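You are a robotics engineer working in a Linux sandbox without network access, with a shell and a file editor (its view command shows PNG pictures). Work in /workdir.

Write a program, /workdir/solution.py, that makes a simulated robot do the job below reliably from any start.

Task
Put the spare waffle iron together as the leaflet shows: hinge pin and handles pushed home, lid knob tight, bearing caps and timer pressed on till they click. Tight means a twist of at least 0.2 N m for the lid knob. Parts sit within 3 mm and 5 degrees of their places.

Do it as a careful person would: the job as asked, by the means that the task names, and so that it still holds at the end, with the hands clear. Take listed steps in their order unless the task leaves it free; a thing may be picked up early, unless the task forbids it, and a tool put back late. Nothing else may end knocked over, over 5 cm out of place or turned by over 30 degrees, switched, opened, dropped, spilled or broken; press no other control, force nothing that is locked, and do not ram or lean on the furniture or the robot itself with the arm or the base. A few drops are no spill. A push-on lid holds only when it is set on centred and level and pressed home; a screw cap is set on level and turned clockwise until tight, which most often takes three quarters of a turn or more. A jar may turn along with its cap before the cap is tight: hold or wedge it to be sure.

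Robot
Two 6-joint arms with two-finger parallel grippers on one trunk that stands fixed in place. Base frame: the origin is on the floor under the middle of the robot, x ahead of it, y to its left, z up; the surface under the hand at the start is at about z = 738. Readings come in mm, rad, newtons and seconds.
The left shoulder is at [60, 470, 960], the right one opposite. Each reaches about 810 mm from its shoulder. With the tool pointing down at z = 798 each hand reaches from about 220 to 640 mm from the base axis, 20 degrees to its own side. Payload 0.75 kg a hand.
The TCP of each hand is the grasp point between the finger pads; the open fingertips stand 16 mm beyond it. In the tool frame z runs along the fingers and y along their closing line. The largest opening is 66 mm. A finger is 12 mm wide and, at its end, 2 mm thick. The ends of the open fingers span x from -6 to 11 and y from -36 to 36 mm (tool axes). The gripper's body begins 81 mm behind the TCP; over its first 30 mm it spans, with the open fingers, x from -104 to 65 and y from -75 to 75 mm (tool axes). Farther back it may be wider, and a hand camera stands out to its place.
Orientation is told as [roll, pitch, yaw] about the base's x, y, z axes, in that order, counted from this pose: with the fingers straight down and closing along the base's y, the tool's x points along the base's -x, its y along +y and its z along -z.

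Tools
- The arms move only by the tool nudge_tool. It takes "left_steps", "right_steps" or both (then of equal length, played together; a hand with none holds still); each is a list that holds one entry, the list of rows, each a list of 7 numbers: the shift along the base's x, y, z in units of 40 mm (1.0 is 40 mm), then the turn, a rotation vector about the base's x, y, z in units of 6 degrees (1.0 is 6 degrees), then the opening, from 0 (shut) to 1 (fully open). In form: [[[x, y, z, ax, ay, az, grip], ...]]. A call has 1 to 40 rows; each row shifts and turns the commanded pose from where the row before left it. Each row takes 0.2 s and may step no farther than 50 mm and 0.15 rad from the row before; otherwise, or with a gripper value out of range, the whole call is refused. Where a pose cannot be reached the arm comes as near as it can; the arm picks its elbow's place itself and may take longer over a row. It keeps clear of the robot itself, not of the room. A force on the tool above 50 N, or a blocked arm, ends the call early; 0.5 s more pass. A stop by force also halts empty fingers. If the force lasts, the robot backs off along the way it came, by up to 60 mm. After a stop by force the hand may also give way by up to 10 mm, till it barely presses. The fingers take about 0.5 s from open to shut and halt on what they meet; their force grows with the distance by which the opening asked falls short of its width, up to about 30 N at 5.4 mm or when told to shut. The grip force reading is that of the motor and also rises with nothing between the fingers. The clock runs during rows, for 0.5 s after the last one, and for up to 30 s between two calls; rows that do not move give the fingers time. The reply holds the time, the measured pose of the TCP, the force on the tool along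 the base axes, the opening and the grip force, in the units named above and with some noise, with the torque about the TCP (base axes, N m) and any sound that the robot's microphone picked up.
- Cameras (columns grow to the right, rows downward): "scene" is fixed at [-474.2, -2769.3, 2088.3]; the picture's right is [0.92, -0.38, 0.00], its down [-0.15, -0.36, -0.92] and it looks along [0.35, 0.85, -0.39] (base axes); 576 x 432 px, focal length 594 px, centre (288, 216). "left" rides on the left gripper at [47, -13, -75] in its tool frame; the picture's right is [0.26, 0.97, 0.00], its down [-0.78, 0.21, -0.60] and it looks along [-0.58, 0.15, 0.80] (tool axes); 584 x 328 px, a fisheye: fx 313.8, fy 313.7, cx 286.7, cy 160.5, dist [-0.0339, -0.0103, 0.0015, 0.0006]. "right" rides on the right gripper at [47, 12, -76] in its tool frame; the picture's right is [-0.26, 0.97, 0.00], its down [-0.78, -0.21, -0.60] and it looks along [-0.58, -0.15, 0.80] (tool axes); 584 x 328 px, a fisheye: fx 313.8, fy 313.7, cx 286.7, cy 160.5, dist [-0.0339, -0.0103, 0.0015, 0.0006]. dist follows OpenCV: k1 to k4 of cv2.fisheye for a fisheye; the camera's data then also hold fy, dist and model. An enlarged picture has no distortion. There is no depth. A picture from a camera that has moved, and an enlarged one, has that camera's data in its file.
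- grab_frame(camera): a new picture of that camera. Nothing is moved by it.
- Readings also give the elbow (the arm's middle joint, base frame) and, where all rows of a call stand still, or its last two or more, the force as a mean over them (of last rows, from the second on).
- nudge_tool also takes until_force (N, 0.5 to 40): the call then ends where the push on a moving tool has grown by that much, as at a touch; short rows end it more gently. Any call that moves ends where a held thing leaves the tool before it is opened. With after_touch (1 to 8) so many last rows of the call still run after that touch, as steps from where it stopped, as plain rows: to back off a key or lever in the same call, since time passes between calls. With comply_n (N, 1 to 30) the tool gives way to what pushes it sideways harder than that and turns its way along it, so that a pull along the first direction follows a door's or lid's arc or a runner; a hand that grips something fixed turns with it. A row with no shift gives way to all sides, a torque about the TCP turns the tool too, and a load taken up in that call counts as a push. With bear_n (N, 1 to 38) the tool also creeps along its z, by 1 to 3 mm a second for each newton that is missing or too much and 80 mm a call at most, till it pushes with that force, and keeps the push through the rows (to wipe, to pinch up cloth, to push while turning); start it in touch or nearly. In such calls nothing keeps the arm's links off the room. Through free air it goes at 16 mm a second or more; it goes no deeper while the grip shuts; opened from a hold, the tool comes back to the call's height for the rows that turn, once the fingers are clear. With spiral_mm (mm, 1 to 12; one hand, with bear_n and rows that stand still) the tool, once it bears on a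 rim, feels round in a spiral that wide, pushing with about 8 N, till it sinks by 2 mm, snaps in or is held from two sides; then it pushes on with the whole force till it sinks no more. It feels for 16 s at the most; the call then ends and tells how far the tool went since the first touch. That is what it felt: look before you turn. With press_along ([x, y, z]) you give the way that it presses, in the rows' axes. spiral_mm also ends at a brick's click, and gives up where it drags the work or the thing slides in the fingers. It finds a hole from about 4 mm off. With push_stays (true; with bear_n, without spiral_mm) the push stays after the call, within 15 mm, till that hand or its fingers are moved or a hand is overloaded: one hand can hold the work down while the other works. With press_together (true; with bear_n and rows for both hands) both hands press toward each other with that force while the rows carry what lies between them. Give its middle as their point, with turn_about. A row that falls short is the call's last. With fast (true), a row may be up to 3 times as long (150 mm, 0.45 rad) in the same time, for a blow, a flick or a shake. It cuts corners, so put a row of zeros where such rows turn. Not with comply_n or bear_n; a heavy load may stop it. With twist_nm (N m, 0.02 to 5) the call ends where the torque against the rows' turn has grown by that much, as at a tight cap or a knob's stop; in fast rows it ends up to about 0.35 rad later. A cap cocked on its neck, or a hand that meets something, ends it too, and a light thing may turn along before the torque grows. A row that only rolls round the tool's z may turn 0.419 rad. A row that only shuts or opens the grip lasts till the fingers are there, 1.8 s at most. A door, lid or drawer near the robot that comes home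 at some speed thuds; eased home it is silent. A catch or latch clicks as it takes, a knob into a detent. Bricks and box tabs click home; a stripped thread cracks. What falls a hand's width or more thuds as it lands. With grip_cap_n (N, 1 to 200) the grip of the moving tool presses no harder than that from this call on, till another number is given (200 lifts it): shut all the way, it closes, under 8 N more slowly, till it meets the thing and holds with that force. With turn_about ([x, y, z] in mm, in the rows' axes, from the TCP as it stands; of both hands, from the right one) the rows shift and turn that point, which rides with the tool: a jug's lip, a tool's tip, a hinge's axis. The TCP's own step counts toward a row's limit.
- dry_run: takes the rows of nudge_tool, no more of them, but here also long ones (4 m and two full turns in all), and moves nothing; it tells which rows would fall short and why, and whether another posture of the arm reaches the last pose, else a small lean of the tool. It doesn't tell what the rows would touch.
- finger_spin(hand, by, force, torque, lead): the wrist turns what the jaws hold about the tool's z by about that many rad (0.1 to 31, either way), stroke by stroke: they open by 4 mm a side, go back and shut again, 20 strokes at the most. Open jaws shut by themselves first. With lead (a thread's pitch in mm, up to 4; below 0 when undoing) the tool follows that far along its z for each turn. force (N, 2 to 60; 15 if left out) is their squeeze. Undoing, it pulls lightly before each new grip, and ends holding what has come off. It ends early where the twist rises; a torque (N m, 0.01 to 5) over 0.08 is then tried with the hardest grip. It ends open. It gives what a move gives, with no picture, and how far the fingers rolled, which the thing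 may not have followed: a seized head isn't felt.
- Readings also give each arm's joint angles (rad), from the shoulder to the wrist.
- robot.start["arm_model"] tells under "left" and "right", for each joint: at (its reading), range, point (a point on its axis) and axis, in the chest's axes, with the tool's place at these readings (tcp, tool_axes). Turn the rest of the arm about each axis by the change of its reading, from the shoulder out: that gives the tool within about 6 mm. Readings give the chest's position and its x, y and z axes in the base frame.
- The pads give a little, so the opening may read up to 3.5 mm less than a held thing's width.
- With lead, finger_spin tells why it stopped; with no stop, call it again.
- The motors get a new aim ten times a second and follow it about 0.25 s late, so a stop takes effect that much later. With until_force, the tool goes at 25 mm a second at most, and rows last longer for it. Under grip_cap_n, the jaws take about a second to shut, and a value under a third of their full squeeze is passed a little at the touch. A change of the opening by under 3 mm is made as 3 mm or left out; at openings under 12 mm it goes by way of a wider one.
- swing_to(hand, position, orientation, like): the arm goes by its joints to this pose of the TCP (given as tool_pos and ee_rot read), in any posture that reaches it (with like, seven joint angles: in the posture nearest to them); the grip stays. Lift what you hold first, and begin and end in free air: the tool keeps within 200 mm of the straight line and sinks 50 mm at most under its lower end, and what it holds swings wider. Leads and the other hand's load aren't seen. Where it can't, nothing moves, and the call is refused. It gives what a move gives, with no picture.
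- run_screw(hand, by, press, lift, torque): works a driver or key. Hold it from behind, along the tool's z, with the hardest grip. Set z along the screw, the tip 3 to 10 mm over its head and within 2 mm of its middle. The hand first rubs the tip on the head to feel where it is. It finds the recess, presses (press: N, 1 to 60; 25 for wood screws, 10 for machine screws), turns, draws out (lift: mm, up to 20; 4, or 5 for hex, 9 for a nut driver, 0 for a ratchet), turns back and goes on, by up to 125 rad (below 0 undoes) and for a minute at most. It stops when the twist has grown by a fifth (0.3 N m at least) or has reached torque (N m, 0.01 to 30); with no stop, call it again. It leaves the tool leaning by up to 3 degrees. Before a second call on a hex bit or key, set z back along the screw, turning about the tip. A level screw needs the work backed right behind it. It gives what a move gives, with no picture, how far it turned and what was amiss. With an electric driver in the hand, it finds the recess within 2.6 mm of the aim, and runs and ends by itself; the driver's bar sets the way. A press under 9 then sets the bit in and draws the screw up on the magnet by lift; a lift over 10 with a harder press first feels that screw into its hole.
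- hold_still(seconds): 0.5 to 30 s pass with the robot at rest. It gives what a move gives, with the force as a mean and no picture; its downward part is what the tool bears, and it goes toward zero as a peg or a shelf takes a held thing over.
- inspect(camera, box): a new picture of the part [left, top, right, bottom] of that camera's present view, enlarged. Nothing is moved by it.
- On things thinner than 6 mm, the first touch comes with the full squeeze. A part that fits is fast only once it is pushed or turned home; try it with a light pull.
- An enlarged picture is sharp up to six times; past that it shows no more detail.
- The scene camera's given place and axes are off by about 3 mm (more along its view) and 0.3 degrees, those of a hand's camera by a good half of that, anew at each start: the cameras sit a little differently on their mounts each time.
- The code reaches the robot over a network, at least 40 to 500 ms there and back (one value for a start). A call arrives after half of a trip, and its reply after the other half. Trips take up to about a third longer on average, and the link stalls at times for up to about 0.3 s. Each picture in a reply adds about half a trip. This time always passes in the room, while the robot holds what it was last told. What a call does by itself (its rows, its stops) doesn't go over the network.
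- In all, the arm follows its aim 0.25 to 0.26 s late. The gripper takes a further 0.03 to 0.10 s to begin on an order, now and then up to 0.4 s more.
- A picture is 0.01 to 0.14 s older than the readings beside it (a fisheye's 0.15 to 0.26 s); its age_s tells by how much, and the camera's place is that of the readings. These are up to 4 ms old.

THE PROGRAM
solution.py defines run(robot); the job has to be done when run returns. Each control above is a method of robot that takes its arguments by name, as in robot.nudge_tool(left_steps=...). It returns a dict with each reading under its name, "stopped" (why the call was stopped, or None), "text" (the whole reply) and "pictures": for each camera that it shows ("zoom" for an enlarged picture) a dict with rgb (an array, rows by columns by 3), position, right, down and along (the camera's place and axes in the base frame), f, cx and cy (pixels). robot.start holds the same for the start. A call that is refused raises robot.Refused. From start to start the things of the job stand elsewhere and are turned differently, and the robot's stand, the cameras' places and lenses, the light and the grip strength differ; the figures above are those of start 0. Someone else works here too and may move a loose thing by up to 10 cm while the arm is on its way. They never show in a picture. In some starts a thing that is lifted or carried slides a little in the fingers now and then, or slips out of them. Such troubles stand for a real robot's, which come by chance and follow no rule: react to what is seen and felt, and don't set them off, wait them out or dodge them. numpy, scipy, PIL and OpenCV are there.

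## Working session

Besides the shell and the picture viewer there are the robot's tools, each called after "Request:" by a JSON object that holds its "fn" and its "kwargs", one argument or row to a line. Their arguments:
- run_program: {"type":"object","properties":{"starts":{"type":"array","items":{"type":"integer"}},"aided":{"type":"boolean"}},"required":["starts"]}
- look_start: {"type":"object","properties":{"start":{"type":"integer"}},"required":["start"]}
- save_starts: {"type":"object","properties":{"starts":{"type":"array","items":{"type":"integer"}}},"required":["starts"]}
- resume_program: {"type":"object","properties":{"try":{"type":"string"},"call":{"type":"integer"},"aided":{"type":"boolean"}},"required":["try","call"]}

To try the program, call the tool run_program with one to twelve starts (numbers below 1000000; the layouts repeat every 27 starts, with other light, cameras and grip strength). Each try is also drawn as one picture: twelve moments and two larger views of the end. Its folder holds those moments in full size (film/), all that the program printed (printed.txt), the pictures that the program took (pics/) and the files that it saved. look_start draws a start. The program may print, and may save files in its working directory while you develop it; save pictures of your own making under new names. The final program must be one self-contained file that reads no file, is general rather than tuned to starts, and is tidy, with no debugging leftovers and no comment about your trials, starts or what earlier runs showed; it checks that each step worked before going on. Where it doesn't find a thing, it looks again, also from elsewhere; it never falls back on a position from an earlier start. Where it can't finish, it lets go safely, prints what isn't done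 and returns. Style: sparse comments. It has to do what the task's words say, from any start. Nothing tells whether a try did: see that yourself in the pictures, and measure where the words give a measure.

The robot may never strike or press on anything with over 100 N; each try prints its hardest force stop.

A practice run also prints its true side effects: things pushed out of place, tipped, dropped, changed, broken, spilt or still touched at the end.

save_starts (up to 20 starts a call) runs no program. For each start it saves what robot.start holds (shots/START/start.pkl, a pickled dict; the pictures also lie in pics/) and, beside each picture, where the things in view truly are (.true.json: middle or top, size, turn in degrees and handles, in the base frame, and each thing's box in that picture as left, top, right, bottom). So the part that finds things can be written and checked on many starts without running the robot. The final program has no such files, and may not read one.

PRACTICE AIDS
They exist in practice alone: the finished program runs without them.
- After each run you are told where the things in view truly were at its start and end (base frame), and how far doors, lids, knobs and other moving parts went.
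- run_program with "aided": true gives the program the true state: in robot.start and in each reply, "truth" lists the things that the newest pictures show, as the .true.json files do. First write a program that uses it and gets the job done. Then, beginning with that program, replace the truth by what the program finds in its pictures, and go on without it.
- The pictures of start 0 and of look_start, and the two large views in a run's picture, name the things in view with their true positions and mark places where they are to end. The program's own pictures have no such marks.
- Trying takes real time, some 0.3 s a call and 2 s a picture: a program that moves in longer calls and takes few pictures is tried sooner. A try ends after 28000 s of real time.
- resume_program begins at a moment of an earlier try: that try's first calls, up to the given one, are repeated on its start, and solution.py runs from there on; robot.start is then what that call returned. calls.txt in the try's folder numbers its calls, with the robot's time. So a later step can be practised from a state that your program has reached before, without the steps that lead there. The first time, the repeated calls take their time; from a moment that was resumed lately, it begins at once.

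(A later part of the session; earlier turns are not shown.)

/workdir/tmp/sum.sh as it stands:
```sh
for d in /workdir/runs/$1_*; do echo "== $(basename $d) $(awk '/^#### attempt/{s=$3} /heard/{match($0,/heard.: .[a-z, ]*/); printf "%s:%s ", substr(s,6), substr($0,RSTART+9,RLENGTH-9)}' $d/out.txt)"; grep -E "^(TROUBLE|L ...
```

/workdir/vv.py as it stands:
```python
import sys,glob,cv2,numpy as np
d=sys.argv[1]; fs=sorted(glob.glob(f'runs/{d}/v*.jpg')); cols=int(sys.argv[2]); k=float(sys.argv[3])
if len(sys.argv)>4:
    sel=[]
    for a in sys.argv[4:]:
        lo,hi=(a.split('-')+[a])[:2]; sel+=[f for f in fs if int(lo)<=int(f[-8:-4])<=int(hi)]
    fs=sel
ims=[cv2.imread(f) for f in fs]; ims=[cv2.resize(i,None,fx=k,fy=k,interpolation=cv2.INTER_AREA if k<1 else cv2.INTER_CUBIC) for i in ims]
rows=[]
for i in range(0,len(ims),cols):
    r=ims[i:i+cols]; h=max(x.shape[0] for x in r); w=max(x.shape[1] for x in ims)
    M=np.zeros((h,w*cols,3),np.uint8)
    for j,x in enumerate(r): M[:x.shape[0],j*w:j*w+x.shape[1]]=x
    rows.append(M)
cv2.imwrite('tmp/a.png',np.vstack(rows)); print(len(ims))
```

View /workdir/tmp/a.png

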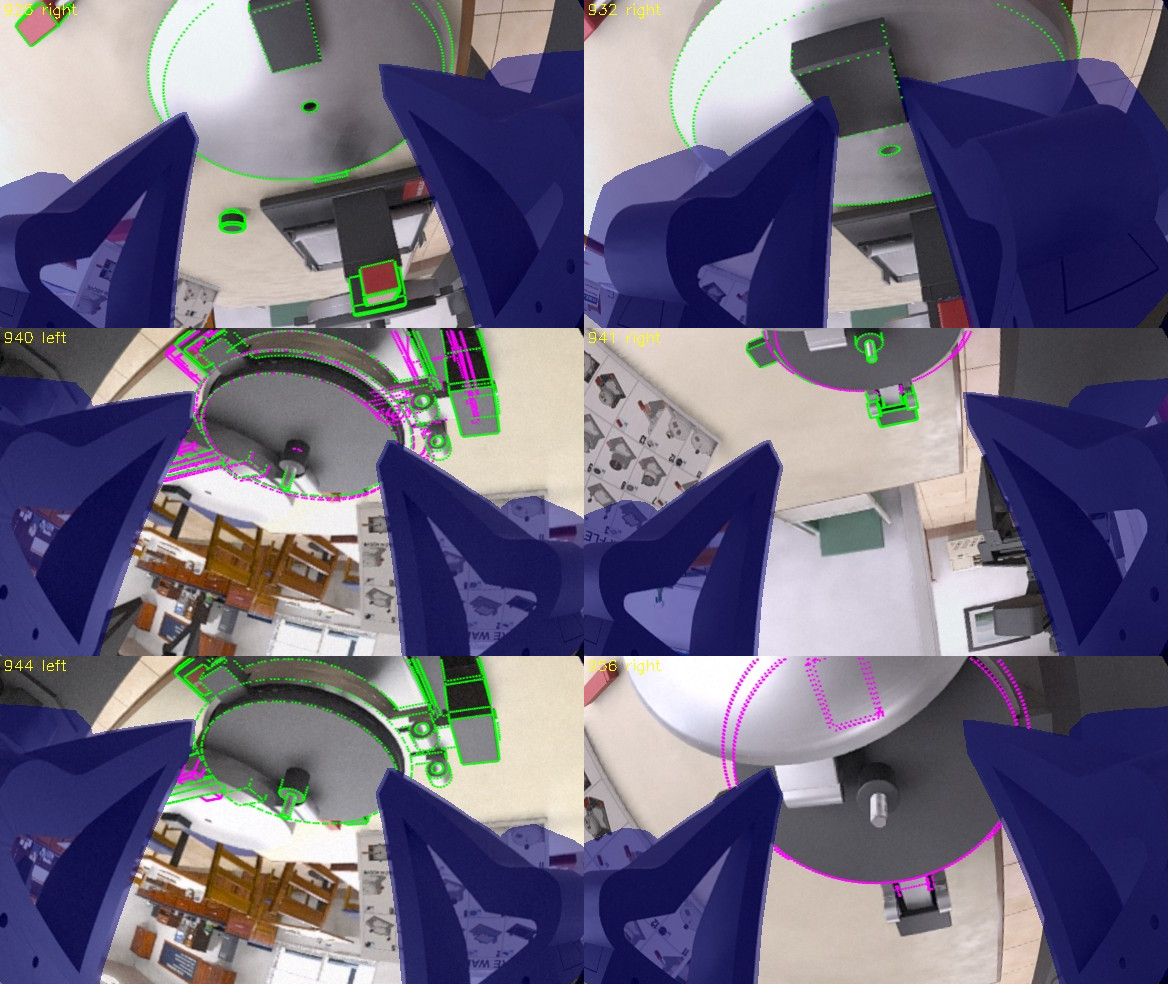

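```bash
cd /workdir; for r in 04 05; do grep -H "TROUBLE.*slipped out" runs/${r}*/out.txt | sed "s/runs\///;s/\/out.txt:TROUBLE//;s/Trouble('the //;s/ slipped out')//;s/<lambda> //;s/do_step //" | cut -c1-130; done; echo; grep -h -A12 "== take lid right" runs/05*/out.txt | grep -E "held w|== take lid right" | paste - - | cut -c1-130 | head -70; grep -n "^LID\|^BOSSED\|^EARED\|^HOUSING\|^PAN" -A7 src/d_parts.py | cut -c1-150
```

```text
043_start2 c756 bossed grid | fit_bossed lay_on install fetch take take measure_held
044_start12 c484 housing | fit_housing bring_by_both carry send send
044_start17 c963 lid | fit_lid install line_up make_way travel send send
044_start17 c1068 lid | fit_lid install line_up make_way travel send send
044_start22 c107 housing | prepare move_large shift_to take take lift glide send send
044_start22 c896 lid | fit_lid install fetch take take lift glide send send
046_start15 c762 eared grid | fit_eared bring_by_both lower_by_both carry send send
046_start15 c891 hinge pin | fit_pin plug_in install line_up make_way travel send send
046_start4 c735 eared grid | fit_eared stage_eared slide glide send send
046_start8 c939 hinge pin | fit_pin plug_in install line_up make_way travel send send
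046_start8 c1121 timer | fit_clip plug_in install line_up make_way travel send send
049_start23 c198 hinge pin | prepare park shift_to take take lift glide send send
049_start25 c877 eared grid | fit_eared bring_by_both carry send send
049_start26 c832 eared grid | fit_eared bring_by_both carry send send
049_start34 c889 eared grid | fit_eared stage_eared slide glide send send
051_start31 c767 eared grid | fit_eared stage_eared slide glide send send
051_start31 c821 eared grid | fit_eared bring_by_both carry send send
051_start31 c904 eared grid | fit_eared bring_by_both carry send send
051_start37 c806 eared grid | fit_eared bring_by_both carry send send
051_start40 c806 eared grid | fit_eared stage_eared slide glide send send
055_start73 c705 eared grid | fit_eared stage_eared slide glide send send
058_start54 c471 housing | fit_housing bring_by_both carry send send
058_start54 c792 eared grid | fit_eared bring_by_both carry send send
058_start54 c954 lid | fit_lid install line_up make_way travel send send
058_start58 c809 eared grid | fit_eared stage_eared slide glide send send
058_start63 c941 lid | fit_lid install line_up make_way travel send send
058_start69 c537 housing | fit_housing bring_by_both carry send send

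== take lid right c890 r 395 tilt 0 slant 0	   held w23.8 (0.6 0.1 -0.2 | 0.5 0.2 0.3)
== take lid right c822 r 368 tilt 0 slant 0	   held w23.5 (0.3 0.0 -0.3 | -0.1 0.1 0.1)
== take lid right c1022 r 424 tilt 0 slant 0	   held w23.8 (2.2 -0.0 -0.7 | 0.1 0.1 0.2)
== take lid right c905 r 384 tilt 0 slant 0	   held w23.8 (-1.3 -0.2 0.5 | -0.1 7.7 -0.2)
== take lid right c81 r 321 tilt 0 slant 0	   held w23.4 (1.1 -0.1 -0.3 | 0.3 0.1 0.0)
== take lid right c868 r 324 tilt 0 slant 0	   held w23.4 (-0.0 -0.0 -0.2 | 0.1 0.0 0.3)
== take lid right c97 r 289 tilt 0 slant 0	   held w23.5 (0.5 -0.0 -0.3 | 0.1 0.2 0.2)
== take lid right c854 r 288 tilt 20 slant 0	   held w23.5 (0.1 -0.2 1.3 | 0.3 -0.1 0.1)
== take lid right c902 r 346 tilt 0 slant 0	   held w23.5 (1.4 0.0 -0.3 | 0.2 0.0 0.2)
== take lid right c85 r 277 tilt 0 slant 0	   held w23.8 (1.1 0.0 -0.5 | 0.0 0.1 0.3)
== take lid right c892 r 274 tilt 20 slant 0	== take lid right c851 r 366 tilt 0 slant 0
   held w23.7 (1.5 -0.1 -0.1 | 0.2 0.0 0.4)	== take lid right c92 r 403 tilt 0 slant 0
   held w23.7 (-0.4 -0.0 -1.0 | 0.1 0.5 0.2)	== take lid right c965 r 399 tilt 0 slant 0
   held w23.7 (0.3 -0.0 0.2 | 0.3 0.2 0.3)	== take lid right c936 r 256 tilt 0 slant 0
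   held w23.8 (1.0 0.0 -0.1 | 0.1 -0.0 0.1)	== take lid right c841 r 328 tilt 0 slant 0
   held w23.6 (-0.5 0.0 -0.1 | -0.2 -0.2 -0.1)	== take lid right c915 r 430 tilt 0 slant 0
   held w23.6 (0.4 0.0 0.4 | -0.0 0.0 0.2)	== take lid right c898 r 291 tilt 0 slant 0
   held w23.8 (0.5 0.0 -0.0 | 0.1 -0.1 0.3)	== take lid right c846 r 362 tilt 0 slant 0
   held w23.8 (0.8 0.0 -0.4 | -0.0 -0.1 0.1)	== take lid right c866 r 351 tilt 0 slant 0
   held w23.5 (-0.3 0.0 -0.4 | 0.1 -0.2 0.1)	== take lid right c108 r 397 tilt 0 slant 0
   held w23.7 (0.1 -0.1 -0.8 | 0.1 0.4 0.1)	== take lid right c949 r 402 tilt 0 slant 0
   held w23.7 (0.8 -0.0 -0.3 | 0.2 -0.0 0.1)	== take lid right c910 r 429 tilt 0 slant 0
   held w23.8 (-1.3 0.0 -0.1 | -0.2 -0.2 0.1)	== take lid right c851 r 398 tilt 0 slant 0
   held w23.7 (0.5 -0.2 0.0 | -0.3 6.2 0.3)	== take lid right c884 r 399 tilt 0 slant 0
   held w23.7 (3.3 -0.3 -0.9 | 0.2 0.9 -0.0)	== take lid right c846 r 328 tilt 0 slant 0
   held w23.6 (0.3 0.0 0.7 | 0.1 -0.3 0.0)	== take lid right c844 r 370 tilt 0 slant 0
   held w23.8 (-0.0 0.0 -0.4 | 0.2 0.0 -0.0)	== take lid right c78 r 395 tilt 0 slant 0
   held w23.8 (-0.2 -0.2 -0.8 | -0.4 0.2 0.1)	== take lid right c977 r 403 tilt 0 slant 0
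   held w23.8 (-0.6 -0.1 -0.3 | -0.0 0.4 0.1)	== take lid right c880 r 432 tilt 0 slant 0
   held w23.6 (0.5 -0.1 -0.7 | 0.1 -0.2 0.2)	== take lid right c853 r 293 tilt 0 slant 0
   held w23.7 (-0.1 -0.1 0.5 | 0.1 6.6 -0.0)	== take lid right c941 r 390 tilt 0 slant 0
   held w23.7 (2.8 -0.1 -1.5 | 0.7 0.9 -0.2)	== take lid right c972 r 431 tilt 0 slant 0
   held w23.7 (-0.3 -0.1 -0.3 | -0.5 -0.2 0.4)	== take lid right c882 r 383 tilt 0 slant 0
   held w23.4 (0.3 0.0 -0.3 | 0.1 -0.1 0.0)	== take lid right c837 r 312 tilt 0 slant 0
   held w23.6 (0.9 0.0 0.1 | 0.4 0.1 0.3)	== take lid right c925 r 365 tilt 0 slant 0
   held w23.4 (0.9 0.0 -0.4 | -0.2 -0.2 -0.2)	== take lid right c86 r 320 tilt 0 slant 0
   held w23.7 (1.0 -0.0 -0.1 | 0.4 0.2 0.1)	== take lid right c841 r 321 tilt 0 slant 0
   held w23.7 (-0.2 0.1 0.0 | 0.4 -0.2 0.0)	== take lid right c89 r 302 tilt 0 slant 0
   held w23.8 (0.5 -0.1 0.5 | -0.0 -9.0 0.2)	== take lid right c923 r 299 tilt 20 slant 0
   held w23.8 (0.7 -0.1 1.2 | -0.0 9.9 -0.3)	== take lid right c954 r 429 tilt 2 slant 0
== take lid right c880 r 349 tilt 0 slant 0	   held w23.5 (0.7 0.0 0.3 | 0.2 -0.2 0.6)
== take lid right c87 r 280 tilt 0 slant 0	   held w23.7 (1.1 -0.0 -0.2 | 0.2 0.4 0.0)
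== take lid right c961 r 278 tilt 20 slant 0	   held w23.7 (-0.4 -0.1 1.6 | -0.1 -0.4 -0.4)
== take lid right c798 r 365 tilt 0 slant 0	   held w23.7 (1.2 -0.0 -0.3 | 0.0 0.0 0.1)
== take lid right c941 r 257 tilt 0 slant 0	   held w23.9 (1.1 0.0 -0.5 | 0.1 0.4 0.7)
== take lid right c897 r 322 tilt 0 slant 0	   held w23.5 (-0.1 0.1 -0.3 | -0.0 -0.2 -0.3)
163:PAN = Kind("drip pan", pan_shape, 3, 2, (0, 0, 4), 2.8)
164-BLOCK = Kind("bearing block", block_shape, 1.5, 2, (0, 0, 21), 0.2)
165:HOUSING = Kind("housing", housing_shape, 2.5, 1, (8, 0, 12), 5.5)
166-CAP = Kind("bearing cap", cap_shape, 1.5, 2, (0, 0, 22), 0.2)
167-HANDLE = Kind("handle", handle_shape, 1.5, 1, (2, 0, 10), 0.2)
168:EARED = Kind("eared grid", eared_shape, 3, 2, (0, 0, 10), 6.5)
169:BOSSED = Kind("bossed grid", bossed_shape, 2.5, 0, (0, 0, 10), 7.2)
170:LID = Kind("lid", lid_shape, 2.5, 1, (12, 0, 22), 5.5)
171-PIN = Kind("hinge pin", pin_shape, 1.5, 1, (0, -18, 10), 0.3)
172-KNOB = Kind("lid knob", knob_shape, 1.5, 0, (0, 0, 12), 0.1)
173-TIMER = Kind("timer", timer_shape, 1.5, 1, (0, 0, 12), 0.2)
```

```bash
cd /workdir && grep -n "def lid_shape" -A22 src/d_parts.py; awk '/TROUBLE c954/{f=1} f' runs/058_start54/out.txt | grep -E "knob|!!|== take|TROUBLE|####|LOST|GOOD" | cut -c1-190 | head -24; grep -n "lid knob" runs/058_start54/out.txt | awk -F: '$1<1026' | tail -3 | cut -c1-160
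```

```text
111:def lid_shape(s):
112-    s.ring(94.4, 0, (1, 0), (0, -1))
113-    s.rod(95, (0.6, 24.7))
114-    s.ring(95, 24.7, (1, 0), (1, 1))
115-    s.ring(84, 34.4, (1, 1), (0.1, 1))
116-    s.solid(drum(84, (0, 34.4)))
117-    s.ring(4.5, 35, (-1, 0), (0, 1))
118-    s.box((40.5, 75), pm(11.7), (35, 46), caps=(None, CREASE))
119-    s.box((96, 250), pm(7.1), (17, 27), skip=(3,))
120-    knuckle(s, pm(15), 10, lambda P: P[:, 0] < 0.5)
121-    s.box((-110.4, -94), pm(15), (8, 19.5), skip=(1,))
122-
123-
124-def pin_shape(s):
125-    s.box(pm(10), (-45, -15), (0, 20), r=2)
126-    s.rod(4, (-15, 44.5), (10, 0), "y")
127-    s.ring(4, 44.5, (1, 0), (0, 1), centre=(10, 0), axis="y", r=0.5)
128-
129-
130-def knob_shape(s):
131-    s.rod(15, (6.2, 18.6))
132-    s.ring(15, 18.6, (1, 0), (1, 1))
133-    s.ring(13.3, 21, (1, 1), (0, 1))
TROUBLE c954 Trouble('the lid slipped out') | <lambda> do_step fit_lid install line_up make_way travel send send
LOST c954 lid
    v959 r lid knob      BAD m0.36 n 33 s 2.8 d(-0.4 -0.5 -0.3 | -0.0 0.0 -0.0) err [  28.1  1524.48  741.28] -0.0
      try v959 lid           r0.82 GOOD m0.69 n152 s 0.5 tint 1.00 sh[0.78 1.   1.   1.  ] f[0.63 0.62 0.76 0.83] at [ 438. -542.]  true lid 6 mm 0 deg
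    v961 r lid knob      BAD m0.23 n 23 s 1.3 d(0.1 0.3 0.1 | 0.0 -0.0 0.1) err [  28.1  1524.46  741.28] -0.0
== take hinge pin right c973 r 420 tilt 0 slant 0
== take lid knob right c997 r 483 tilt 0 slant 0
    v999 r lid knob      BAD m0.20 n111 s 6.2 d(5.7 0.0 0.1 | -0.0 0.0 0.4) err [  27.98 1524.5   741.25] 0.0
    v999 r lid knob      BAD m0.42 n 37 s 7.0 d(-20.4 2.4 -0.0 | 0.0 0.0 -2.3) err [  27.98 1524.5   741.25] 0.0
    v999 r lid knob      BAD m0.00 n  0 s 0.0 d(-32.5 -57.7 -0.3 | 0.0 0.1 2.5) err [  27.98 1524.5   741.25] 0.0
LOST c999 lid knob
TROUBLE c999 Trouble('the lid knob is not where it was') | <lambda> do_step clear_spot park shift_to take take reach_for sight
=== look right [ 518. -616.  750.] turn 0 c1001 cpu 211 ['lid knob']
=== look right [ 400. -560.  739.] turn 0 c1007 cpu 213 ['lid knob']
      try v1012 lid knob      r0.39 no   m0.50 n116 s 2.3 tint 0.29 sh[0.56 0.98 1.   0.95] f[0.83 0.52 0.52 0.75] at [ 259. -455.]  true handle 175 mm -1 deg
=== look right [ 690. -620.  739.] turn 0 c1014 cpu 217 ['lid knob']
=== look right [ 640. -360.  739.] turn 0 c1019 cpu 219 ['lid knob']
=== look right [ 590. -150.  739.] turn 0 c1024 cpu 221 ['lid knob']
=== look right [ 380. -260.  739.] turn 0 c1029 cpu 224 ['lid knob']
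=== look right [380. -80. 739.] turn 0 c1037 cpu 227 ['lid knob']
=== look left [400. 260. 739.] turn 0 c1044 cpu 231 ['lid knob']
=== look left [680. 380. 739.] turn 0 c1052 cpu 233 ['lid knob']
=== look left [630. 140. 739.] turn 0 c1058 cpu 236 ['lid knob']
      try v1065 lid knob      r0.31 no   m0.36 n121 s 0.6 tint 0.74 sh[1. 1. 1. 1.] f[0.29 0.49 0.37 0.39] at [621. 568.]  true bearing cap 606 mm -2 deg
265:    v226 r lid knob      ok  m0.68 n116 s 2.8 d(-0.2 -0.3 1.7 | 0.0 -0.1 -2.5) err [-3.69 -3.77  0.38] 0.0
391:    v373 r lid knob      ok  m0.78 n 41 s 0.4 d(-0.1 -0.1 -0.1 | -0.0 0.0 -0.2) err [-3.63 -2.85 -0.09] 0.0
435:    v410 r lid knob      ok  m0.78 n 55 s 1.1 d(-0.3 -0.2 -0.1 | -0.0 -0.0 -0.1) err [-3.73 -2.63  0.26] 0.0
```

```bash
cd /workdir && rm -f tmp/a.png; python vv.py 058_start54 3 0.75 943 953 957-999 | tail -1
```

```text
13
```

View /workdir/tmp/a.png

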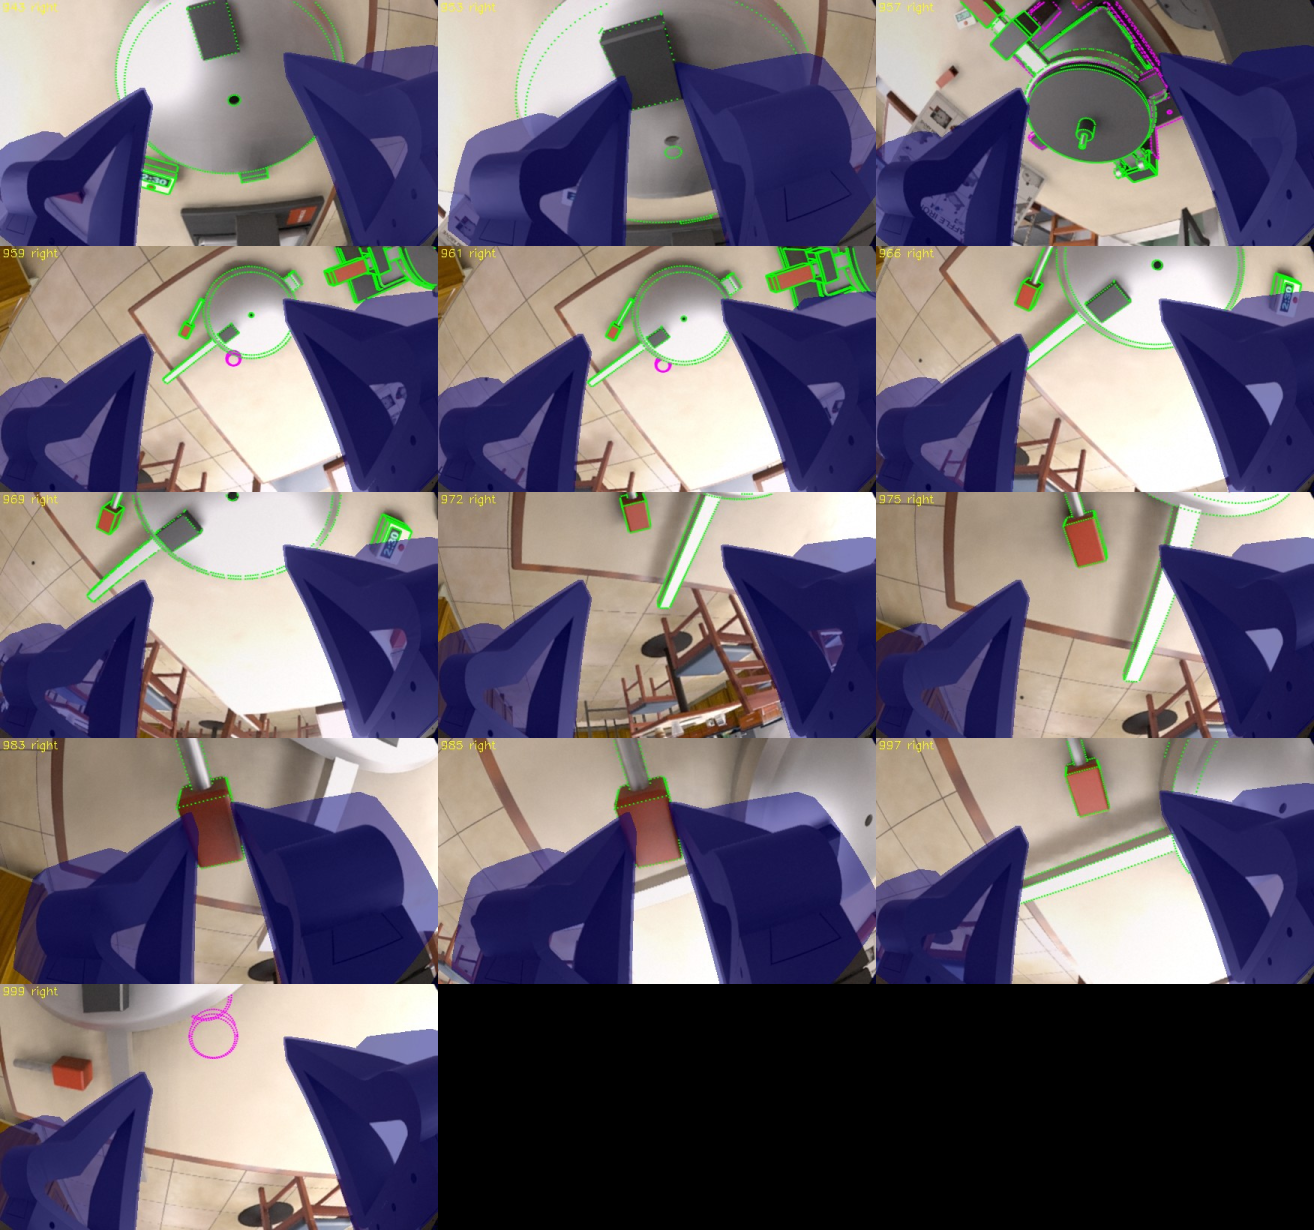

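```bash
cd /workdir; sed -n '80,177p' src/dev_log.py | cut -c1-190; grep -l "load(" exp*.py; cat exp20.py exp21.py | head -50; grep -n "LID" src/[k-m]_*.py src/[g-i]_*.py | cut -c1-150
```

```text
def save_state(w, name):
    robot, w.robot, cur, w.cur, views, w.views = w.robot, None, getattr(w, 'cur', None), None, w.views, None
    kinds = {id(k): n for n, k in globals().items() if isinstance(k, Kind)}; shapes = {id(k.shape): n for n, k in globals().items() if isinstance(k, Kind)}
    class P(pickle.Pickler):
        def persistent_id(self, o):
            if id(o) in kinds: return ('k', kinds[id(o)])
            if id(o) in shapes: return ('s', shapes[id(o)])
            if isinstance(o, type) and globals().get(o.__name__) is o: return ('c', o.__name__)
    with open('state_%s_%d.pkl' % (name, robot.n), 'wb') as f: P(f).dump({k: v for k, v in w.__dict__.items() if k not in ('moves', 'reply')})
    say('## saved', name, robot.n)
    w.robot, w.cur, w.views = robot, cur, views
def load_state(cls, robot, blob, n):
    import io, base64, zlib
    class U(pickle.Unpickler):
        def persistent_load(self, p):
            return globals()[p[1]].shape if p[0] == 's' else globals()[p[1]]
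    w = cls.__new__(cls); w.__dict__.update(U(io.BytesIO(zlib.decompress(base64.b64decode(blob)))).load()); w.robot = Spy(robot); w.robot.n = n
    return w
def truth_init(w):
    zt = w.robot.truth[0][1][2, 3]
    for k, T, t in w.robot.truth:
        w.parts.append(Part(w.belief, k, w.table, shifted(T, (0, 0, -zt)), spread(3, 3, 0.15, 0.05, 0.05, 1)))
    w.leaflet = apply(w.of_kind(FRAME)[0].pose(), crust(corners(pm(260), (135, 345), (0, 275)), 12.0))
    for arm in w.arms: w.rest(arm)
    for arm in w.arms: w.calibrate_mount(arm)
    for arm, spots in ((w.right, ((600, -170), (380, -150), (690, -640), (390, -560))), (w.left, ((600, -100), (380, -80), (400, 230), (680, 380)))):
        for spot in spots:
            w.go_to_any(arm, w.viewpoints(arm, vec(*spot, 740), 450, (70, 60, 50), (290, 150)))
            w.measure_all(w.picture(arm), within=620)
        w.rest(arm)
def finish(w):
    w.flush(); pickle.dump(w.moves, open('moves.pkl', 'wb'))
    if w.views is not None: pickle.dump(w.views, open('views.pkl', 'wb'))
def _report(self, seat):
    tr = ''; part = seat.part
    ts = [t for k, T, t in self.robot.truth if k is part.kind]
    if ts:
        t = min(ts, key=lambda t: np.linalg.norm(np.array(t['centre']) - part.centre()))
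        tr = 'truth %s z%s yaw %s tilt %s' % (t['centre'], t['foot_top_z'], t['yaw'], t['tilt'])
    say('   REPORT c%d' % self.robot.n, part.kind.name, 'vs seat', show(inv(seat.pose()) @ part.pose()), tr)
Logged.report = _report
def _troubled(self, t):
    import traceback
    say('TROUBLE c%d' % self.robot.n, repr(t), '|', ' '.join(f.name for f in traceback.extract_tb(t.__traceback__)[1:]))
Logged.troubled = _troubled
class Full(Logged, Job):
    def look_at(self, arm, at, d):
        say('=== look', arm.hand, at.round(), 'turn', self.turn, 'c%d cpu %.0f' % (self.robot.n, time.process_time()), [k.name for k in self.missing()])
        super().look_at(arm, at, d)
    def lose(self, part):
        say('LOST c%d' % self.robot.n, part.kind.name); return super().lose(part)
    def steps(self):
        st = super().steps()
        if not hasattr(self, 'seats'): self.seats = [s for _, s in st]
        return [(f, s) for (f, _), s in zip(st, self.seats)]
    def attempt(self, action, most):
        say('#### attempt done=%d' % self.done, (ORDER + (FRAME,))[self.done].name if self.frame.fitted else 'table', 'c%d t%.0f cpu%.0f' % (self.robot.n, self.reply['time'], time.process_ti
        save_state(self, 's%d' % self.done if self.frame.fitted else 'table')
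        return super().attempt(action, most)
    def go_on(self):
        if not self.frame.fitted: self.attempt(self.prepare, 8)
        steps = self.steps(); self.assemble(steps[self.done:]); self.check_over(steps)
def judge(w):
    """the true state against the seats"""
    w.robot.grab_frame(camera='scene')
    F = [T for k, T, t in w.robot.truth if k is FRAME][0]; ideal = {}
    for s in getattr(w, 'seats', []):
        B = (F if s.base is w.frame else ideal[s.base.kind]) @ (flat(0, 0, 106) if s.kind is HOUSING else flat(0, 0, s.local[2, 3]) if s.kind in (BOSSED, KNOB) else s.local); ideal[s.kind] =
        _, T, t = min([t for t in w.robot.truth if t[0] is s.kind], key=lambda t: gap(t[1], B)[0])
        D = inv(B) @ T
        say('JUDGE %-14s %s yaw %.1f height %.1f tilt %d' % (s.kind.name, apply(D, s.kind.shape.middle) - s.kind.shape.middle, wrap(yaw_of(D), 2 * np.pi / (s.kind.turns or 9999)) / DEG, t['f
def full_run(w, action):
    import traceback
    try:
        action(); say('FINISHED')
    except Exception:
        traceback.print_exc(file=OUT); say('FAILED')
    try:
        w.stand_back(); judge(w)
    except Exception:
        traceback.print_exc(file=OUT)
    finish(w)
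def run_steps(w, first, last):
    w.frame.fitted = True
    if not hasattr(w, 'seats'): w.seats = [s for _, s in w.steps()]
    for k, (step, _) in enumerate(w.steps()):
        if first <= k <= last:
            say('#### step', k, step.__name__, 'c%d t%.0f cpu%.0f' % (w.robot.n, w.reply['time'], time.process_time()))
            w.do_step(step, w.seats[k]); save_state(w, 's%d' % (k + 1))
def patch(w):
    for k, v in dict(clicks=0, pops=0, lost=[], turn=0, leads=[], handled=[]).items(): w.__dict__.setdefault(k, v)
    for p in w.parts:
        for k, v in dict(trust=3, sense=1, rested=p.local).items(): p.__dict__.setdefault(k, v)
    if not hasattr(w, 'probe'): w.probe = Part(w.belief, KNOB, w.table, np.eye(4), np.zeros((6, 6)))
    for arm in w.arms:
        arm.eased = arm.watched = None; arm.slipped = False
        if not hasattr(arm, 'borne'): arm.borne, arm.borne_at = 0.0, np.zeros(3)
exp11.py

def run(robot):
    w = Full(Spy(robot)); w.moves = []
    def go():
        for arm in w.arms: w.rest(arm)
        for arm in w.arms: w.calibrate_mount(arm)
        r, l = w.right, w.left
        spot = vec(400, -40, 1080)
        poses = w.viewpoints(l, spot, 300, (5, 10, 20, 30))
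        say(len(poses)); w.go_to_any(l, poses)
        bearing = np.arctan2(*(spot - l.eye.pose()[:3, 3])[1::-1])
        for j, turn in enumerate((0, 90, 180)):
            T = pose((400, -40, 1000), rz(bearing + turn * DEG) @ DOWN)
            if r.joints(T) is None: say('no', turn); continue
            w.travel(r, T)
            for width in (66, 20):
                w.set_grip(r, width)
                v = w.picture(l, spot, 300)
                im = v.rgb.copy().astype(np.uint8)
                im = (255 * (im / 255.) ** 0.6).astype(np.uint8)
                cv2.imwrite('raw%d_%d.png' % (j, width), im[..., ::-1])
                back = inv(l.eye.pose()) @ r.pose()
                for P in PALM + [(J + EY * r.width / 2) * (1, k, 1) for J in JAW for k in BOTH]:
                    uv = v.cam.pixels(apply(back, P)).round().astype(np.int32)
                    cv2.polylines(im, [cv2.convexHull(uv)], True, (0, 255, 0), 1)
                cv2.imwrite('hand%d_%d.png' % (j, width), im[..., ::-1])
                pickle.dump((w.robot.pic, back, r.width), open('hand%d_%d.pkl' % (j, width), 'wb'))
    full_run(w, go)

class Early(Full):
    def prepare(self):
        pin = self.of_kind(PIN)[0]
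        if not getattr(self, 'stood', False):
            self.quarter_turn(pin, toppled(PIN)); self.stood = True
            say('STOOD', show(pin.pose()))
            self.find_anew(pin)
            say('FOUND', show(pin.pose()))
        self.stand_up(pin)
        say('LAID', show(pin.pose()))
    def assemble(self, steps):
        pass
    def check_over(self, steps):
        pass
def run(robot):
    w = Early(Spy(robot)); w.moves = []
    full_run(w, w.work)
src/k_table.py:17:    radius, top = {HOUSING: (50, 7), EARED: (50, 19), BOSSED: (72, 18), LID: (68, 38)}.get(kind, (0, 0))
src/k_table.py:24:        self.frame, self.housing, self.lid = (self.of_kind(kind)[0] for kind in (FRAME, HOUSING, LID))
src/m_job.py:5:ORDER = (PAN, BLOCK, BLOCK, HOUSING, CAP, CAP, HANDLE, EARED, BOSSED, LID, PIN, KNOB, TIMER, HANDLE)
src/m_job.py:25:                (self.fit_lid, Seat(LID, housing, flat(0, 0, 30), 15, mouth=(-116, 0, -8))),
src/m_job.py:179:        stud = Seat(LID, self.housing, flat(x, y, 30, y / 116), 25, mouth=seat.mouth, short=19, over=55)
src/m_job.py:194:        self.install(stud, [self.right], go_in, [g for g in every_grip(LID) if g.T[0, 0] > 0])
src/m_job.py:355:        if self.tries and part.kind in (PAN, BOSSED, LID) and part.parent is self.table:
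src/m_job.py:396:        self.attempt(lambda: self.centre_lid(last[LID], last[HANDLE].part), 3)
src/h_world.py:326:                LID: seen_from(pose((-116, 0, 10)), spread(0.3, 0.3, 0.1, 0.1, 0.05, 0.5))}
src/i_survey.py:5:LARGE = (FRAME, EARED, BOSSED, LID, HOUSING, PAN)
src/i_survey.py:34:    return {EARED: abs(y) > 88, HOUSING: (z > 28) | (x > 182), PAN: z > 17, LID: abs(x) > 97,
```

```bash
cd /workdir && cat src/k_table.py
```

```text
# ---------------------------------------------------------------- making room, and drawing the frame within reach

WORK_X, WORK_Y = 372, -130
CELL = 5.0


def drawing_grips(kind):
    """The fingertips stand on a part's back to drag it; the pan they pinch beside a corner."""
    if kind is PAN:
        walls = [((k * 99, j * 76, 13), EX) for k in BOTH for j in BOTH] + [
            ((k * 86, j * 89, 13), EY) for k in BOTH for j in BOTH]
        return [g for point, closing in walls for lean in (40, 45) for g in grips_at(point, closing, 2, lean=lean)]
    if kind in (HANDLE, PIN):
        return presses_on((0, 0, 23), EX, 34, 50) if kind is HANDLE else presses_on((0, -28, 23), EY, 16, 50)
    radius, top = {HOUSING: (50, 7), EARED: (50, 19), BOSSED: (72, 18), LID: (68, 38)}.get(kind, (0, 0))
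    return [g for u in around(20) if radius for g in presses_on(radius * u + top * EZ, np.cross(u, EZ), 30, 45)]


class Workplace(Hands):
    def plan_table(self):
        """The table reaches at least as far as the parts on it; the frame is to come to its near edge."""
        self.frame, self.housing, self.lid = (self.of_kind(kind)[0] for kind in (FRAME, HOUSING, LID))
        self.axes = flat(*self.frame.local[:2, 3], 0, yaw_of(self.frame.local))
        P = apply(inv(self.axes), np.vstack([apply(p.local, p.kind.coarse) for p in self.parts]))[:, :2]
        self.low, self.high, self.staged = P.min(0), P.max(0), np.eye(4)
        y = min(0, max(self.low[1] + 106, apply(inv(self.axes), (WORK_X, WORK_Y + 150, 0))[1]))
        for work_y in WORK_Y - np.arange(0, 81, 20):
            x = (work_y - apply(self.axes, (0, y, 0))[1]) / self.axes[1, 0]
            self.lay_lanes(0, 0, x, y)
            if self.housing_places():
                break
        self.under_handles = apply(self.axes @ flat(x, y, 0), crust(corners((170, 262), pm(38), (0, 10)), 8.0))

    def lay_lanes(self, x0, y0, x, y):
        self.stops = [vec(x0, y), vec(x, y)]
        self.lanes = [(vec(x0 - 170, y - 105), vec(x0 + 170, max(y, y0) + 105)),
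                      (vec(min(x, x0) - 170, y - 105), vec(max(x, x0) + 170, y + 105))]

    def footprint(self, kind, local):
        return thinned(apply(inv(self.axes) @ local, kind.coarse)[:, :2], 8.0)

    def from_lanes(self, P):
        return np.min([np.linalg.norm(P - np.clip(P, low, high), axis=-1) for low, high in self.lanes]
                      + [np.full(P.shape[:-1], 999.0)], axis=0)

    def covers(self, part, points):
        P = apply(part.pose(), part.kind.coarse)
        return cKDTree(points[:, :2]).query(P[:, :2])[0].min() < 20

    def in_lane(self, part):
        return (self.from_lanes(self.footprint(part.kind, part.local)).min() < 14
                or part.kind in SMALL and part.kind is not BLOCK and self.covers(part, self.under_handles))

    def way_in(self, part):
        """The ground over which a far part is drawn before it can be lifted."""
        hand = min(SIDE, key=lambda hand: outreach(hand, part.pose()))
        far = np.clip(outreach(hand, part.pose()) - 630 + 16 * part.kind.weight, 0, 190)
        shift = far * unit((shoulder(hand) - part.centre()) * (1, 1, 0))
        return np.vstack([apply(part.pose(), part.kind.coarse) + k * shift for k in (0.5, 1)])

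    def spots(self, part, rests, apart, ignore=(), also=()):
        """Free poses on the table for a part, each with the room that it has to spare."""
        origin = self.low - 320
        grid = np.moveaxis(np.indices(((self.high + 320 - origin) / CELL).astype(int)), 0, -1) * CELL + origin
        cells = lambda P: tuple(np.clip(np.round((P - origin) / CELL).astype(int), 0, np.array(grid.shape[:2]) - 1).T)
        empty = np.ones(grid.shape[:2], np.uint8)
        taken = [apply(p.pose(), p.kind.skin) for p in self.parts if p is not part and p not in ignore]
        if part.kind in SMALL and part.kind is not BLOCK:
            taken.append(self.under_handles)
        taken += [self.way_in(p) for p in self.of_kind(PAN) if part.kind in SMALL and p.parent is self.table]
        for P in taken + [self.leaflet, *also]:
            empty[cells(apply(inv(self.axes), P)[:, :2])] = 0
        room = cv2.distanceTransform(empty, cv2.DIST_L2, 5) * CELL - apart
        if part.pose()[2, 2] > 0.7:
            room = np.minimum(room, self.from_lanes(grid) - 22)
        on_table = np.minimum(grid - self.low, self.high - grid).min(-1) - 12
        middles = grid[::2, ::2][on_table[::2, ::2] > 0]
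        found = []
        for rest in rests:
            P = apply(rest, part.kind.coarse)
            spare = np.full(len(middles), 99.0)
            for field, points in ((room, P), (on_table, P[P[:, 2] < 12])):
                for p in thinned(points[:, :2], 8.0 if part.kind in SMALL else 16.0):
                    spare = np.minimum(spare, field[cells(middles + p)])
            found += [(s, self.axes @ shifted(rest, (*m, 0))) for s, m in zip(spare, middles) if s > 0]
        return found

    def free_run(self, arm, part, grip):
        """The shift that brings a part nearest to a shoulder without its meeting anything."""
        things, P = Room(self, arm, False, [part]).things, apply(part.pose(), part.kind.coarse)
        apart, over = min(18, nearest(things, P, 20).min() - 4), max(20, self.overhang(P))
        inward, found = unit((shoulder(arm.hand) - part.centre()) * (1, 1, 0)), [0 * EZ]
        for angle in np.arange(-45, 46, 15) * DEG:
            for far in np.arange(5, min(outreach(arm.hand, part.pose()) - 520, 170), 5):
                shift = far * rz(angle) @ inward
                if (arm.joints(shifted(part.pose() @ grip.T, shift)) is None
                        or nearest(things, P + shift, 20).min() < apart or self.overhang(P + shift) > over):
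                    break
                found.append(shift)
        return max(found, key=lambda shift: shift @ inward)

    def draw_nearer(self, part):
        """Drags a part that lies too far off to be taken towards the shoulder."""
        if part.kind in LARGE:
            self.clear_spot(self.way_in(part))
        arm, grip = self.handiest(self.arms, part, drawing_grips(part.kind))
        shift, press = self.free_run(arm, part, grip), 0 if part.kind is PAN else 4 + part.kind.weight
        self.reach_for(arm, part, grip)
        if press:
            self.advance(arm, lambda: part.pose() @ grip.T, -EZ, press + 1, press - 1)
        else:
            self.set_grip(arm, 0)
        start = arm.pose()
        self.play(arm, [shifted(start, k * shift) for k in np.linspace(0, 1, 2 + int(np.linalg.norm(shift) / 5))],
                  0.6 * part.kind.weight * unit(shift) - press * EZ)
        local = shifted(part.local, (arm.pose() - start)[:3, 3] * (1, 1, 0))
        part.put(self.table, local, lying(local, 6, 6))
        self.relax(arm)
        self.draw_back(arm, grip.opening)
        self.sight(arm, part)

    def shift_to(self, part, arms, places):
        """Brings a part to the best of some (cost, pose on the table)."""
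        places = sorted(places, key=lambda p: p[0])
        groups = [[k for k, (_, T) in enumerate(places) if outreach(arm.hand, T) < reach]
                  for arm in arms for reach in (630, 740)]
        places = [(places[k][0], self.table.pose() @ places[k][1])
                  for k in sorted({k for group in groups for k in group[:12] + group[12:400:12]})]
        grips = table_grips(part.kind)
        plan = self.choose(arms, part, grips, places)
        for _ in range(3):
            if plan is None and places and drawing_grips(part.kind):
                self.draw_nearer(part)
                plan = self.choose(arms, part, grips, places)
        if plan is None:
            raise Trouble(f"no way to move the {part.kind.name}")
        _, arm, grip, place = plan
        self.take(arm, part, grip)
        self.set_down(arm, inv(self.table.pose()) @ place)

    def parking_places(self, part, also):
        """Poses for a small part where the hand that is to fit it reaches it well."""
        rests = [flat(0, 0, 0, a * DEG) for a in range(0, 360, 30)]
        at_left = lambda T: apply(inv(self.axes), T[:3, 3])[0] < self.stops[1][0] - 170
        either = part.kind in (BLOCK, CAP) and not any(
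            p.fitted or at_left(p.pose()) for p in self.of_kind(part.kind) if p is not part)
        places, posts = [], apply(self.axes @ flat(*self.stops[1], 0), [(-150, 0, 0), (150, 0, 0)])
        for spare, T in self.spots(part, rests, 24 - 2 * min(self.tries, 4), also=also):
            out = (T[:3, 3] - shoulder("left" if either and at_left(T) else "right"))[:2]
            far = np.linalg.norm(out)
            across = abs(unit(out) @ T[:2, 0 if part.kind is PIN else 1]) if part.kind.turns else 0
            cost = max(0, far - 490) / 100 * (1 + across) + max(0, 290 - far) / 40 + max(spare / 40, (8 - spare) / 8)
            places.append((cost + max(0, 120 - np.linalg.norm(posts - T[:3, 3], axis=1).min()) / 40, T))
        return places

    def as_if(self, part, local, plan):
        """What plan() would give if a part lay elsewhere on the table."""
        was, (part.parent, part.local) = (part.parent, part.local), (self.table, local)
        try:
            return plan()
        finally:
            part.parent, part.local = was

    def roomy_places(self, part, rests, count):
        spots = self.spots(part, [flat(0, 0, 0, a * DEG) @ rest for a in range(0, 360, 30) for rest in rests], 24)
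        rated = [(self.belief.dice.rand() - min(spare, 50) / 100, T) for spare, T in spots[::3]
                 if 380 < min(outreach(hand, T) for hand in SIDE) < 660]
        return [T for _, T in sorted(rated, key=lambda r: r[0])[:count]]

    def quarter_turn(self, part, rests):
        """Takes a part leaning one way and sets it down leaning the other, or shifts it to where that can be done."""
        grips, on_table = turning_grips(part.kind), lambda places: [(0, self.table.pose() @ T) for T in places]
        places = on_table(self.roomy_places(part, rests, 90))
        leaning = [g for g in grips if -0.8 < (part.pose() @ g.T)[2, 2] < -0.6]
        turning = lambda: self.choose(self.arms, part, leaning, places)
        plan = turning()
        if plan is None:
            lies = pose(part.local[2, 3] * EZ, part.local[:3, :3])
            good = (T for T in self.roomy_places(part, [lies], 60) if self.as_if(part, T, turning))
            plan = next(filter(None, (self.choose(self.arms, part, grips, on_table([T])) for T in good)), None)
        if plan is None:
            raise Trouble(f"no way to stand the {part.kind.name} up")
        self.take(plan[1], part, plan[2])
        self.set_down(plan[1], inv(self.table.pose()) @ plan[3])

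    def stand_up(self, part):
        """A part on its head goes by way of a side, a handle on its side by way of its end."""
        for _ in range(6):
            up = part.pose()[2, :3]
            if up[2] > 0.7:
                return
            if part.kind is HANDLE and abs(up[1]) > 0.7:
                self.quarter_turn(part, [resting(HANDLE, ry(-np.pi / 2))])
            else:
                self.quarter_turn(part, toppled(part.kind)[:-1] if up[2] < -0.7 else [UPRIGHT])
            if part.pose()[2, 2] > 0.7:
                self.find_anew(part)
        raise Trouble(f"the {part.kind.name} does not stay upright")

    def park(self, part, also=()):
        self.stand_up(part)
        self.shift_to(part, self.arms, self.parking_places(part, also))

    def put_back(self, arm):
        """Lays the held part down where it came from, or else at the nearest free place."""
        part = arm.held
        if arm.touching is not None:
            self.relax(arm)
            self.lift(arm)
        rests = [flat(0, 0, 0, a * DEG) for a in range(0, 360, 20)]
        rate = lambda T: (gap(T, part.rested)[0] / 300
                          + self.stance(arm, self.table.pose() @ T @ inv(part.local), part.kind.weight))
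        for k in range(4):
            places = sorted((T for _, T in self.spots(part, rests, 25)[::7]), key=rate) if k else [part.rested]
            try:
                return self.set_down(arm, places[min(10 * k * k - 10 * k, len(places) - 1)])
            except Trouble:
                if arm.held is None or not arm.has_hold() or k == 3:
                    raise

    def loose_small(self):
        return [p for p in self.parts if p.kind in SMALL and p.parent is self.table]

    def clear_spot(self, wanted):
        for p in self.loose_small():
            if self.covers(p, wanted):
                self.park(p, [wanted])

    def housing_places(self):
        """Both hands reach the housing if its long stem lies at the frame's front left corner."""
        corner = self.axes @ flat(*self.stops[-1] + (-190, -115), 0)
        rests = [flat(0, 0, 0, -a * DEG) for a in (17, 24, 31, 38, 45)]
        return [(np.linalg.norm(apply(T, (250, 0, 0)) - corner[:3, 3]) / 25 + abs(yaw_of(inv(corner) @ T) + 0.54) * 2
                 + max(0, 280 - apply(T, (232, 0, 0))[0]) / 8, T)
                for _, T in self.spots(self.housing, rests, 16, self.loose_small())]

    def move_large(self, part, arm, places):
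        if not places:
            raise Trouble(f"no room for the {part.kind.name}")
        best = min(places, key=lambda p: p[0])
        self.clear_spot(apply(best[1], part.kind.skin))
        self.shift_to(part, [arm], [best])

    def lid_places(self):
        yaw = yaw_of(inv(self.axes) @ self.lid.local)
        rests = [flat(0, 0, 0, yaw + a * DEG) for a in (0, -15, 15, -30, 30)]
        return [(np.dot(gap(T, self.lid.local), (0.01, 2)), T)
                for _, T in self.spots(self.lid, rests, 14 - self.tries, self.loose_small())]

    def prepare(self):
        """Clears a lane, and brings the frame through it to where both hands reach all of it."""
        x, y = apply(inv(self.axes), self.frame.local[:3, 3])[:2]
        self.lay_lanes(x, y, *self.stops[1])
        if self.in_lane(self.lid):
            self.move_large(self.lid, self.right, self.lid_places())
        if gap(self.housing.local, self.staged)[0] > 20:
            self.move_large(self.housing, self.left, self.housing_places())
            self.staged = self.housing.local
        while waiting := [p for p in self.loose_small() if self.in_lane(p)]:
            self.park(min(waiting, key=lambda p: p.local[1, 3]))
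        if self.lost:
            raise Trouble(f"the {self.lost[0].kind.name} has been moved")
        self.bring_frame()

    def frame_offset(self, stop):
        return apply(self.axes, (*stop, 0)) - self.frame.local[:3, 3]

    def drag_frame(self, arm, stop, press):
        frame, kept, start = self.frame, arm.bias.copy(), arm.pose()
        way = unit(self.frame_offset(stop))
        for _ in range(12):
            left = self.frame_offset(stop)
            if left @ way < 6:
                break
            was = arm.pose()[:3, 3]
            goal = pose((*(was + unit(left) * min(35, np.linalg.norm(left)))[:2], start[2, 3]), start[:3, :3])
            path = self.line(arm, arm.pose(), goal, 4.0)
            if path is None:
                break
            push = (3 + 0.25 * press) * way - press * EZ
            free = self.send({arm: arm.rows(path, np.linspace(arm.pushing, push, len(path))) + arm.still(2)})
            arm.pushing = push
            self.advanced(arm, lambda: goal, way, 8)
            if free:
                arm.bias += 0.5 * (arm.q - path[-1])
            frame.local = shifted(frame.local, (arm.pose()[:3, 3] - was) * (1, 1, 0))
            frame.loosen(lying(frame.local, 5, 2.5))
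            view = self.picture(arm)
            if not free or not (self.measure_work(view) if frame.fitted else self.measure(view, frame)):
                frame.loosen(lying(frame.local, 12, 4))
                break
        arm.bias = kept
        self.relax(arm)

    def pull_frame(self):
        """Hooks the fingertips behind the fence, and draws the frame to the table's near edge."""
        arm, frame, stop = self.right, self.frame, self.stops[0]
        grips = [Grip(vec(0, -84 - 7 * np.sin(a), 18 + 7 * np.cos(a) + 5.5 * np.sin(a)), k * EX, rx(a) @ -EZ, 34, 0)
                 for a in np.arange(0, 41, 5) * DEG for k in BOTH]
        grips = [g for g in grips if g.T[1, 0] < 0]
        _, grip = self.handiest([arm], frame, grips, [shifted(frame.pose(), self.frame_offset(stop))])
        self.reach_for(arm, frame, grip)
        self.advance(arm, lambda: frame.pose() @ grip.T, -EZ, 10.0, 6.0)
        self.drag_frame(arm, stop, 12)
        self.glide(arm, shifted(arm.pose(), 15 * EZ), 5)
        self.draw_back(arm, grip.opening)
        self.sight(arm, frame)

    def slide_frame(self, stop):
        """Moves the frame sideways by one of its posts."""
        for _ in range(3):
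            offset = self.frame_offset(stop)
            if abs(offset @ self.axes[:3, 0]) < 15:
                return
            hand = self.left if offset[1] > 0 else self.right
            x = -150 * SIDE[hand.hand]
            grips = grips_at((x, 0, 72), EY, 56, lean=70, play=5) + grips_at((x, 0, 80), EX, 30, 0.3, 70)
            _, grip = self.handiest([hand], self.frame, grips, [shifted(self.frame.pose(), offset)])
            self.reach_for(hand, self.frame, grip)
            self.set_grip(hand, 0)
            self.drag_frame(hand, stop, 0)
            self.draw_back(hand, grip.opening)
            self.sight(hand, self.frame)

    def bring_frame(self):
        for _ in range(3):
            if self.frame_offset(self.stops[0]) @ self.axes[:3, 1] < -15:
                self.pull_frame()
        self.slide_frame(self.stops[1])
        self.lanes = []
```

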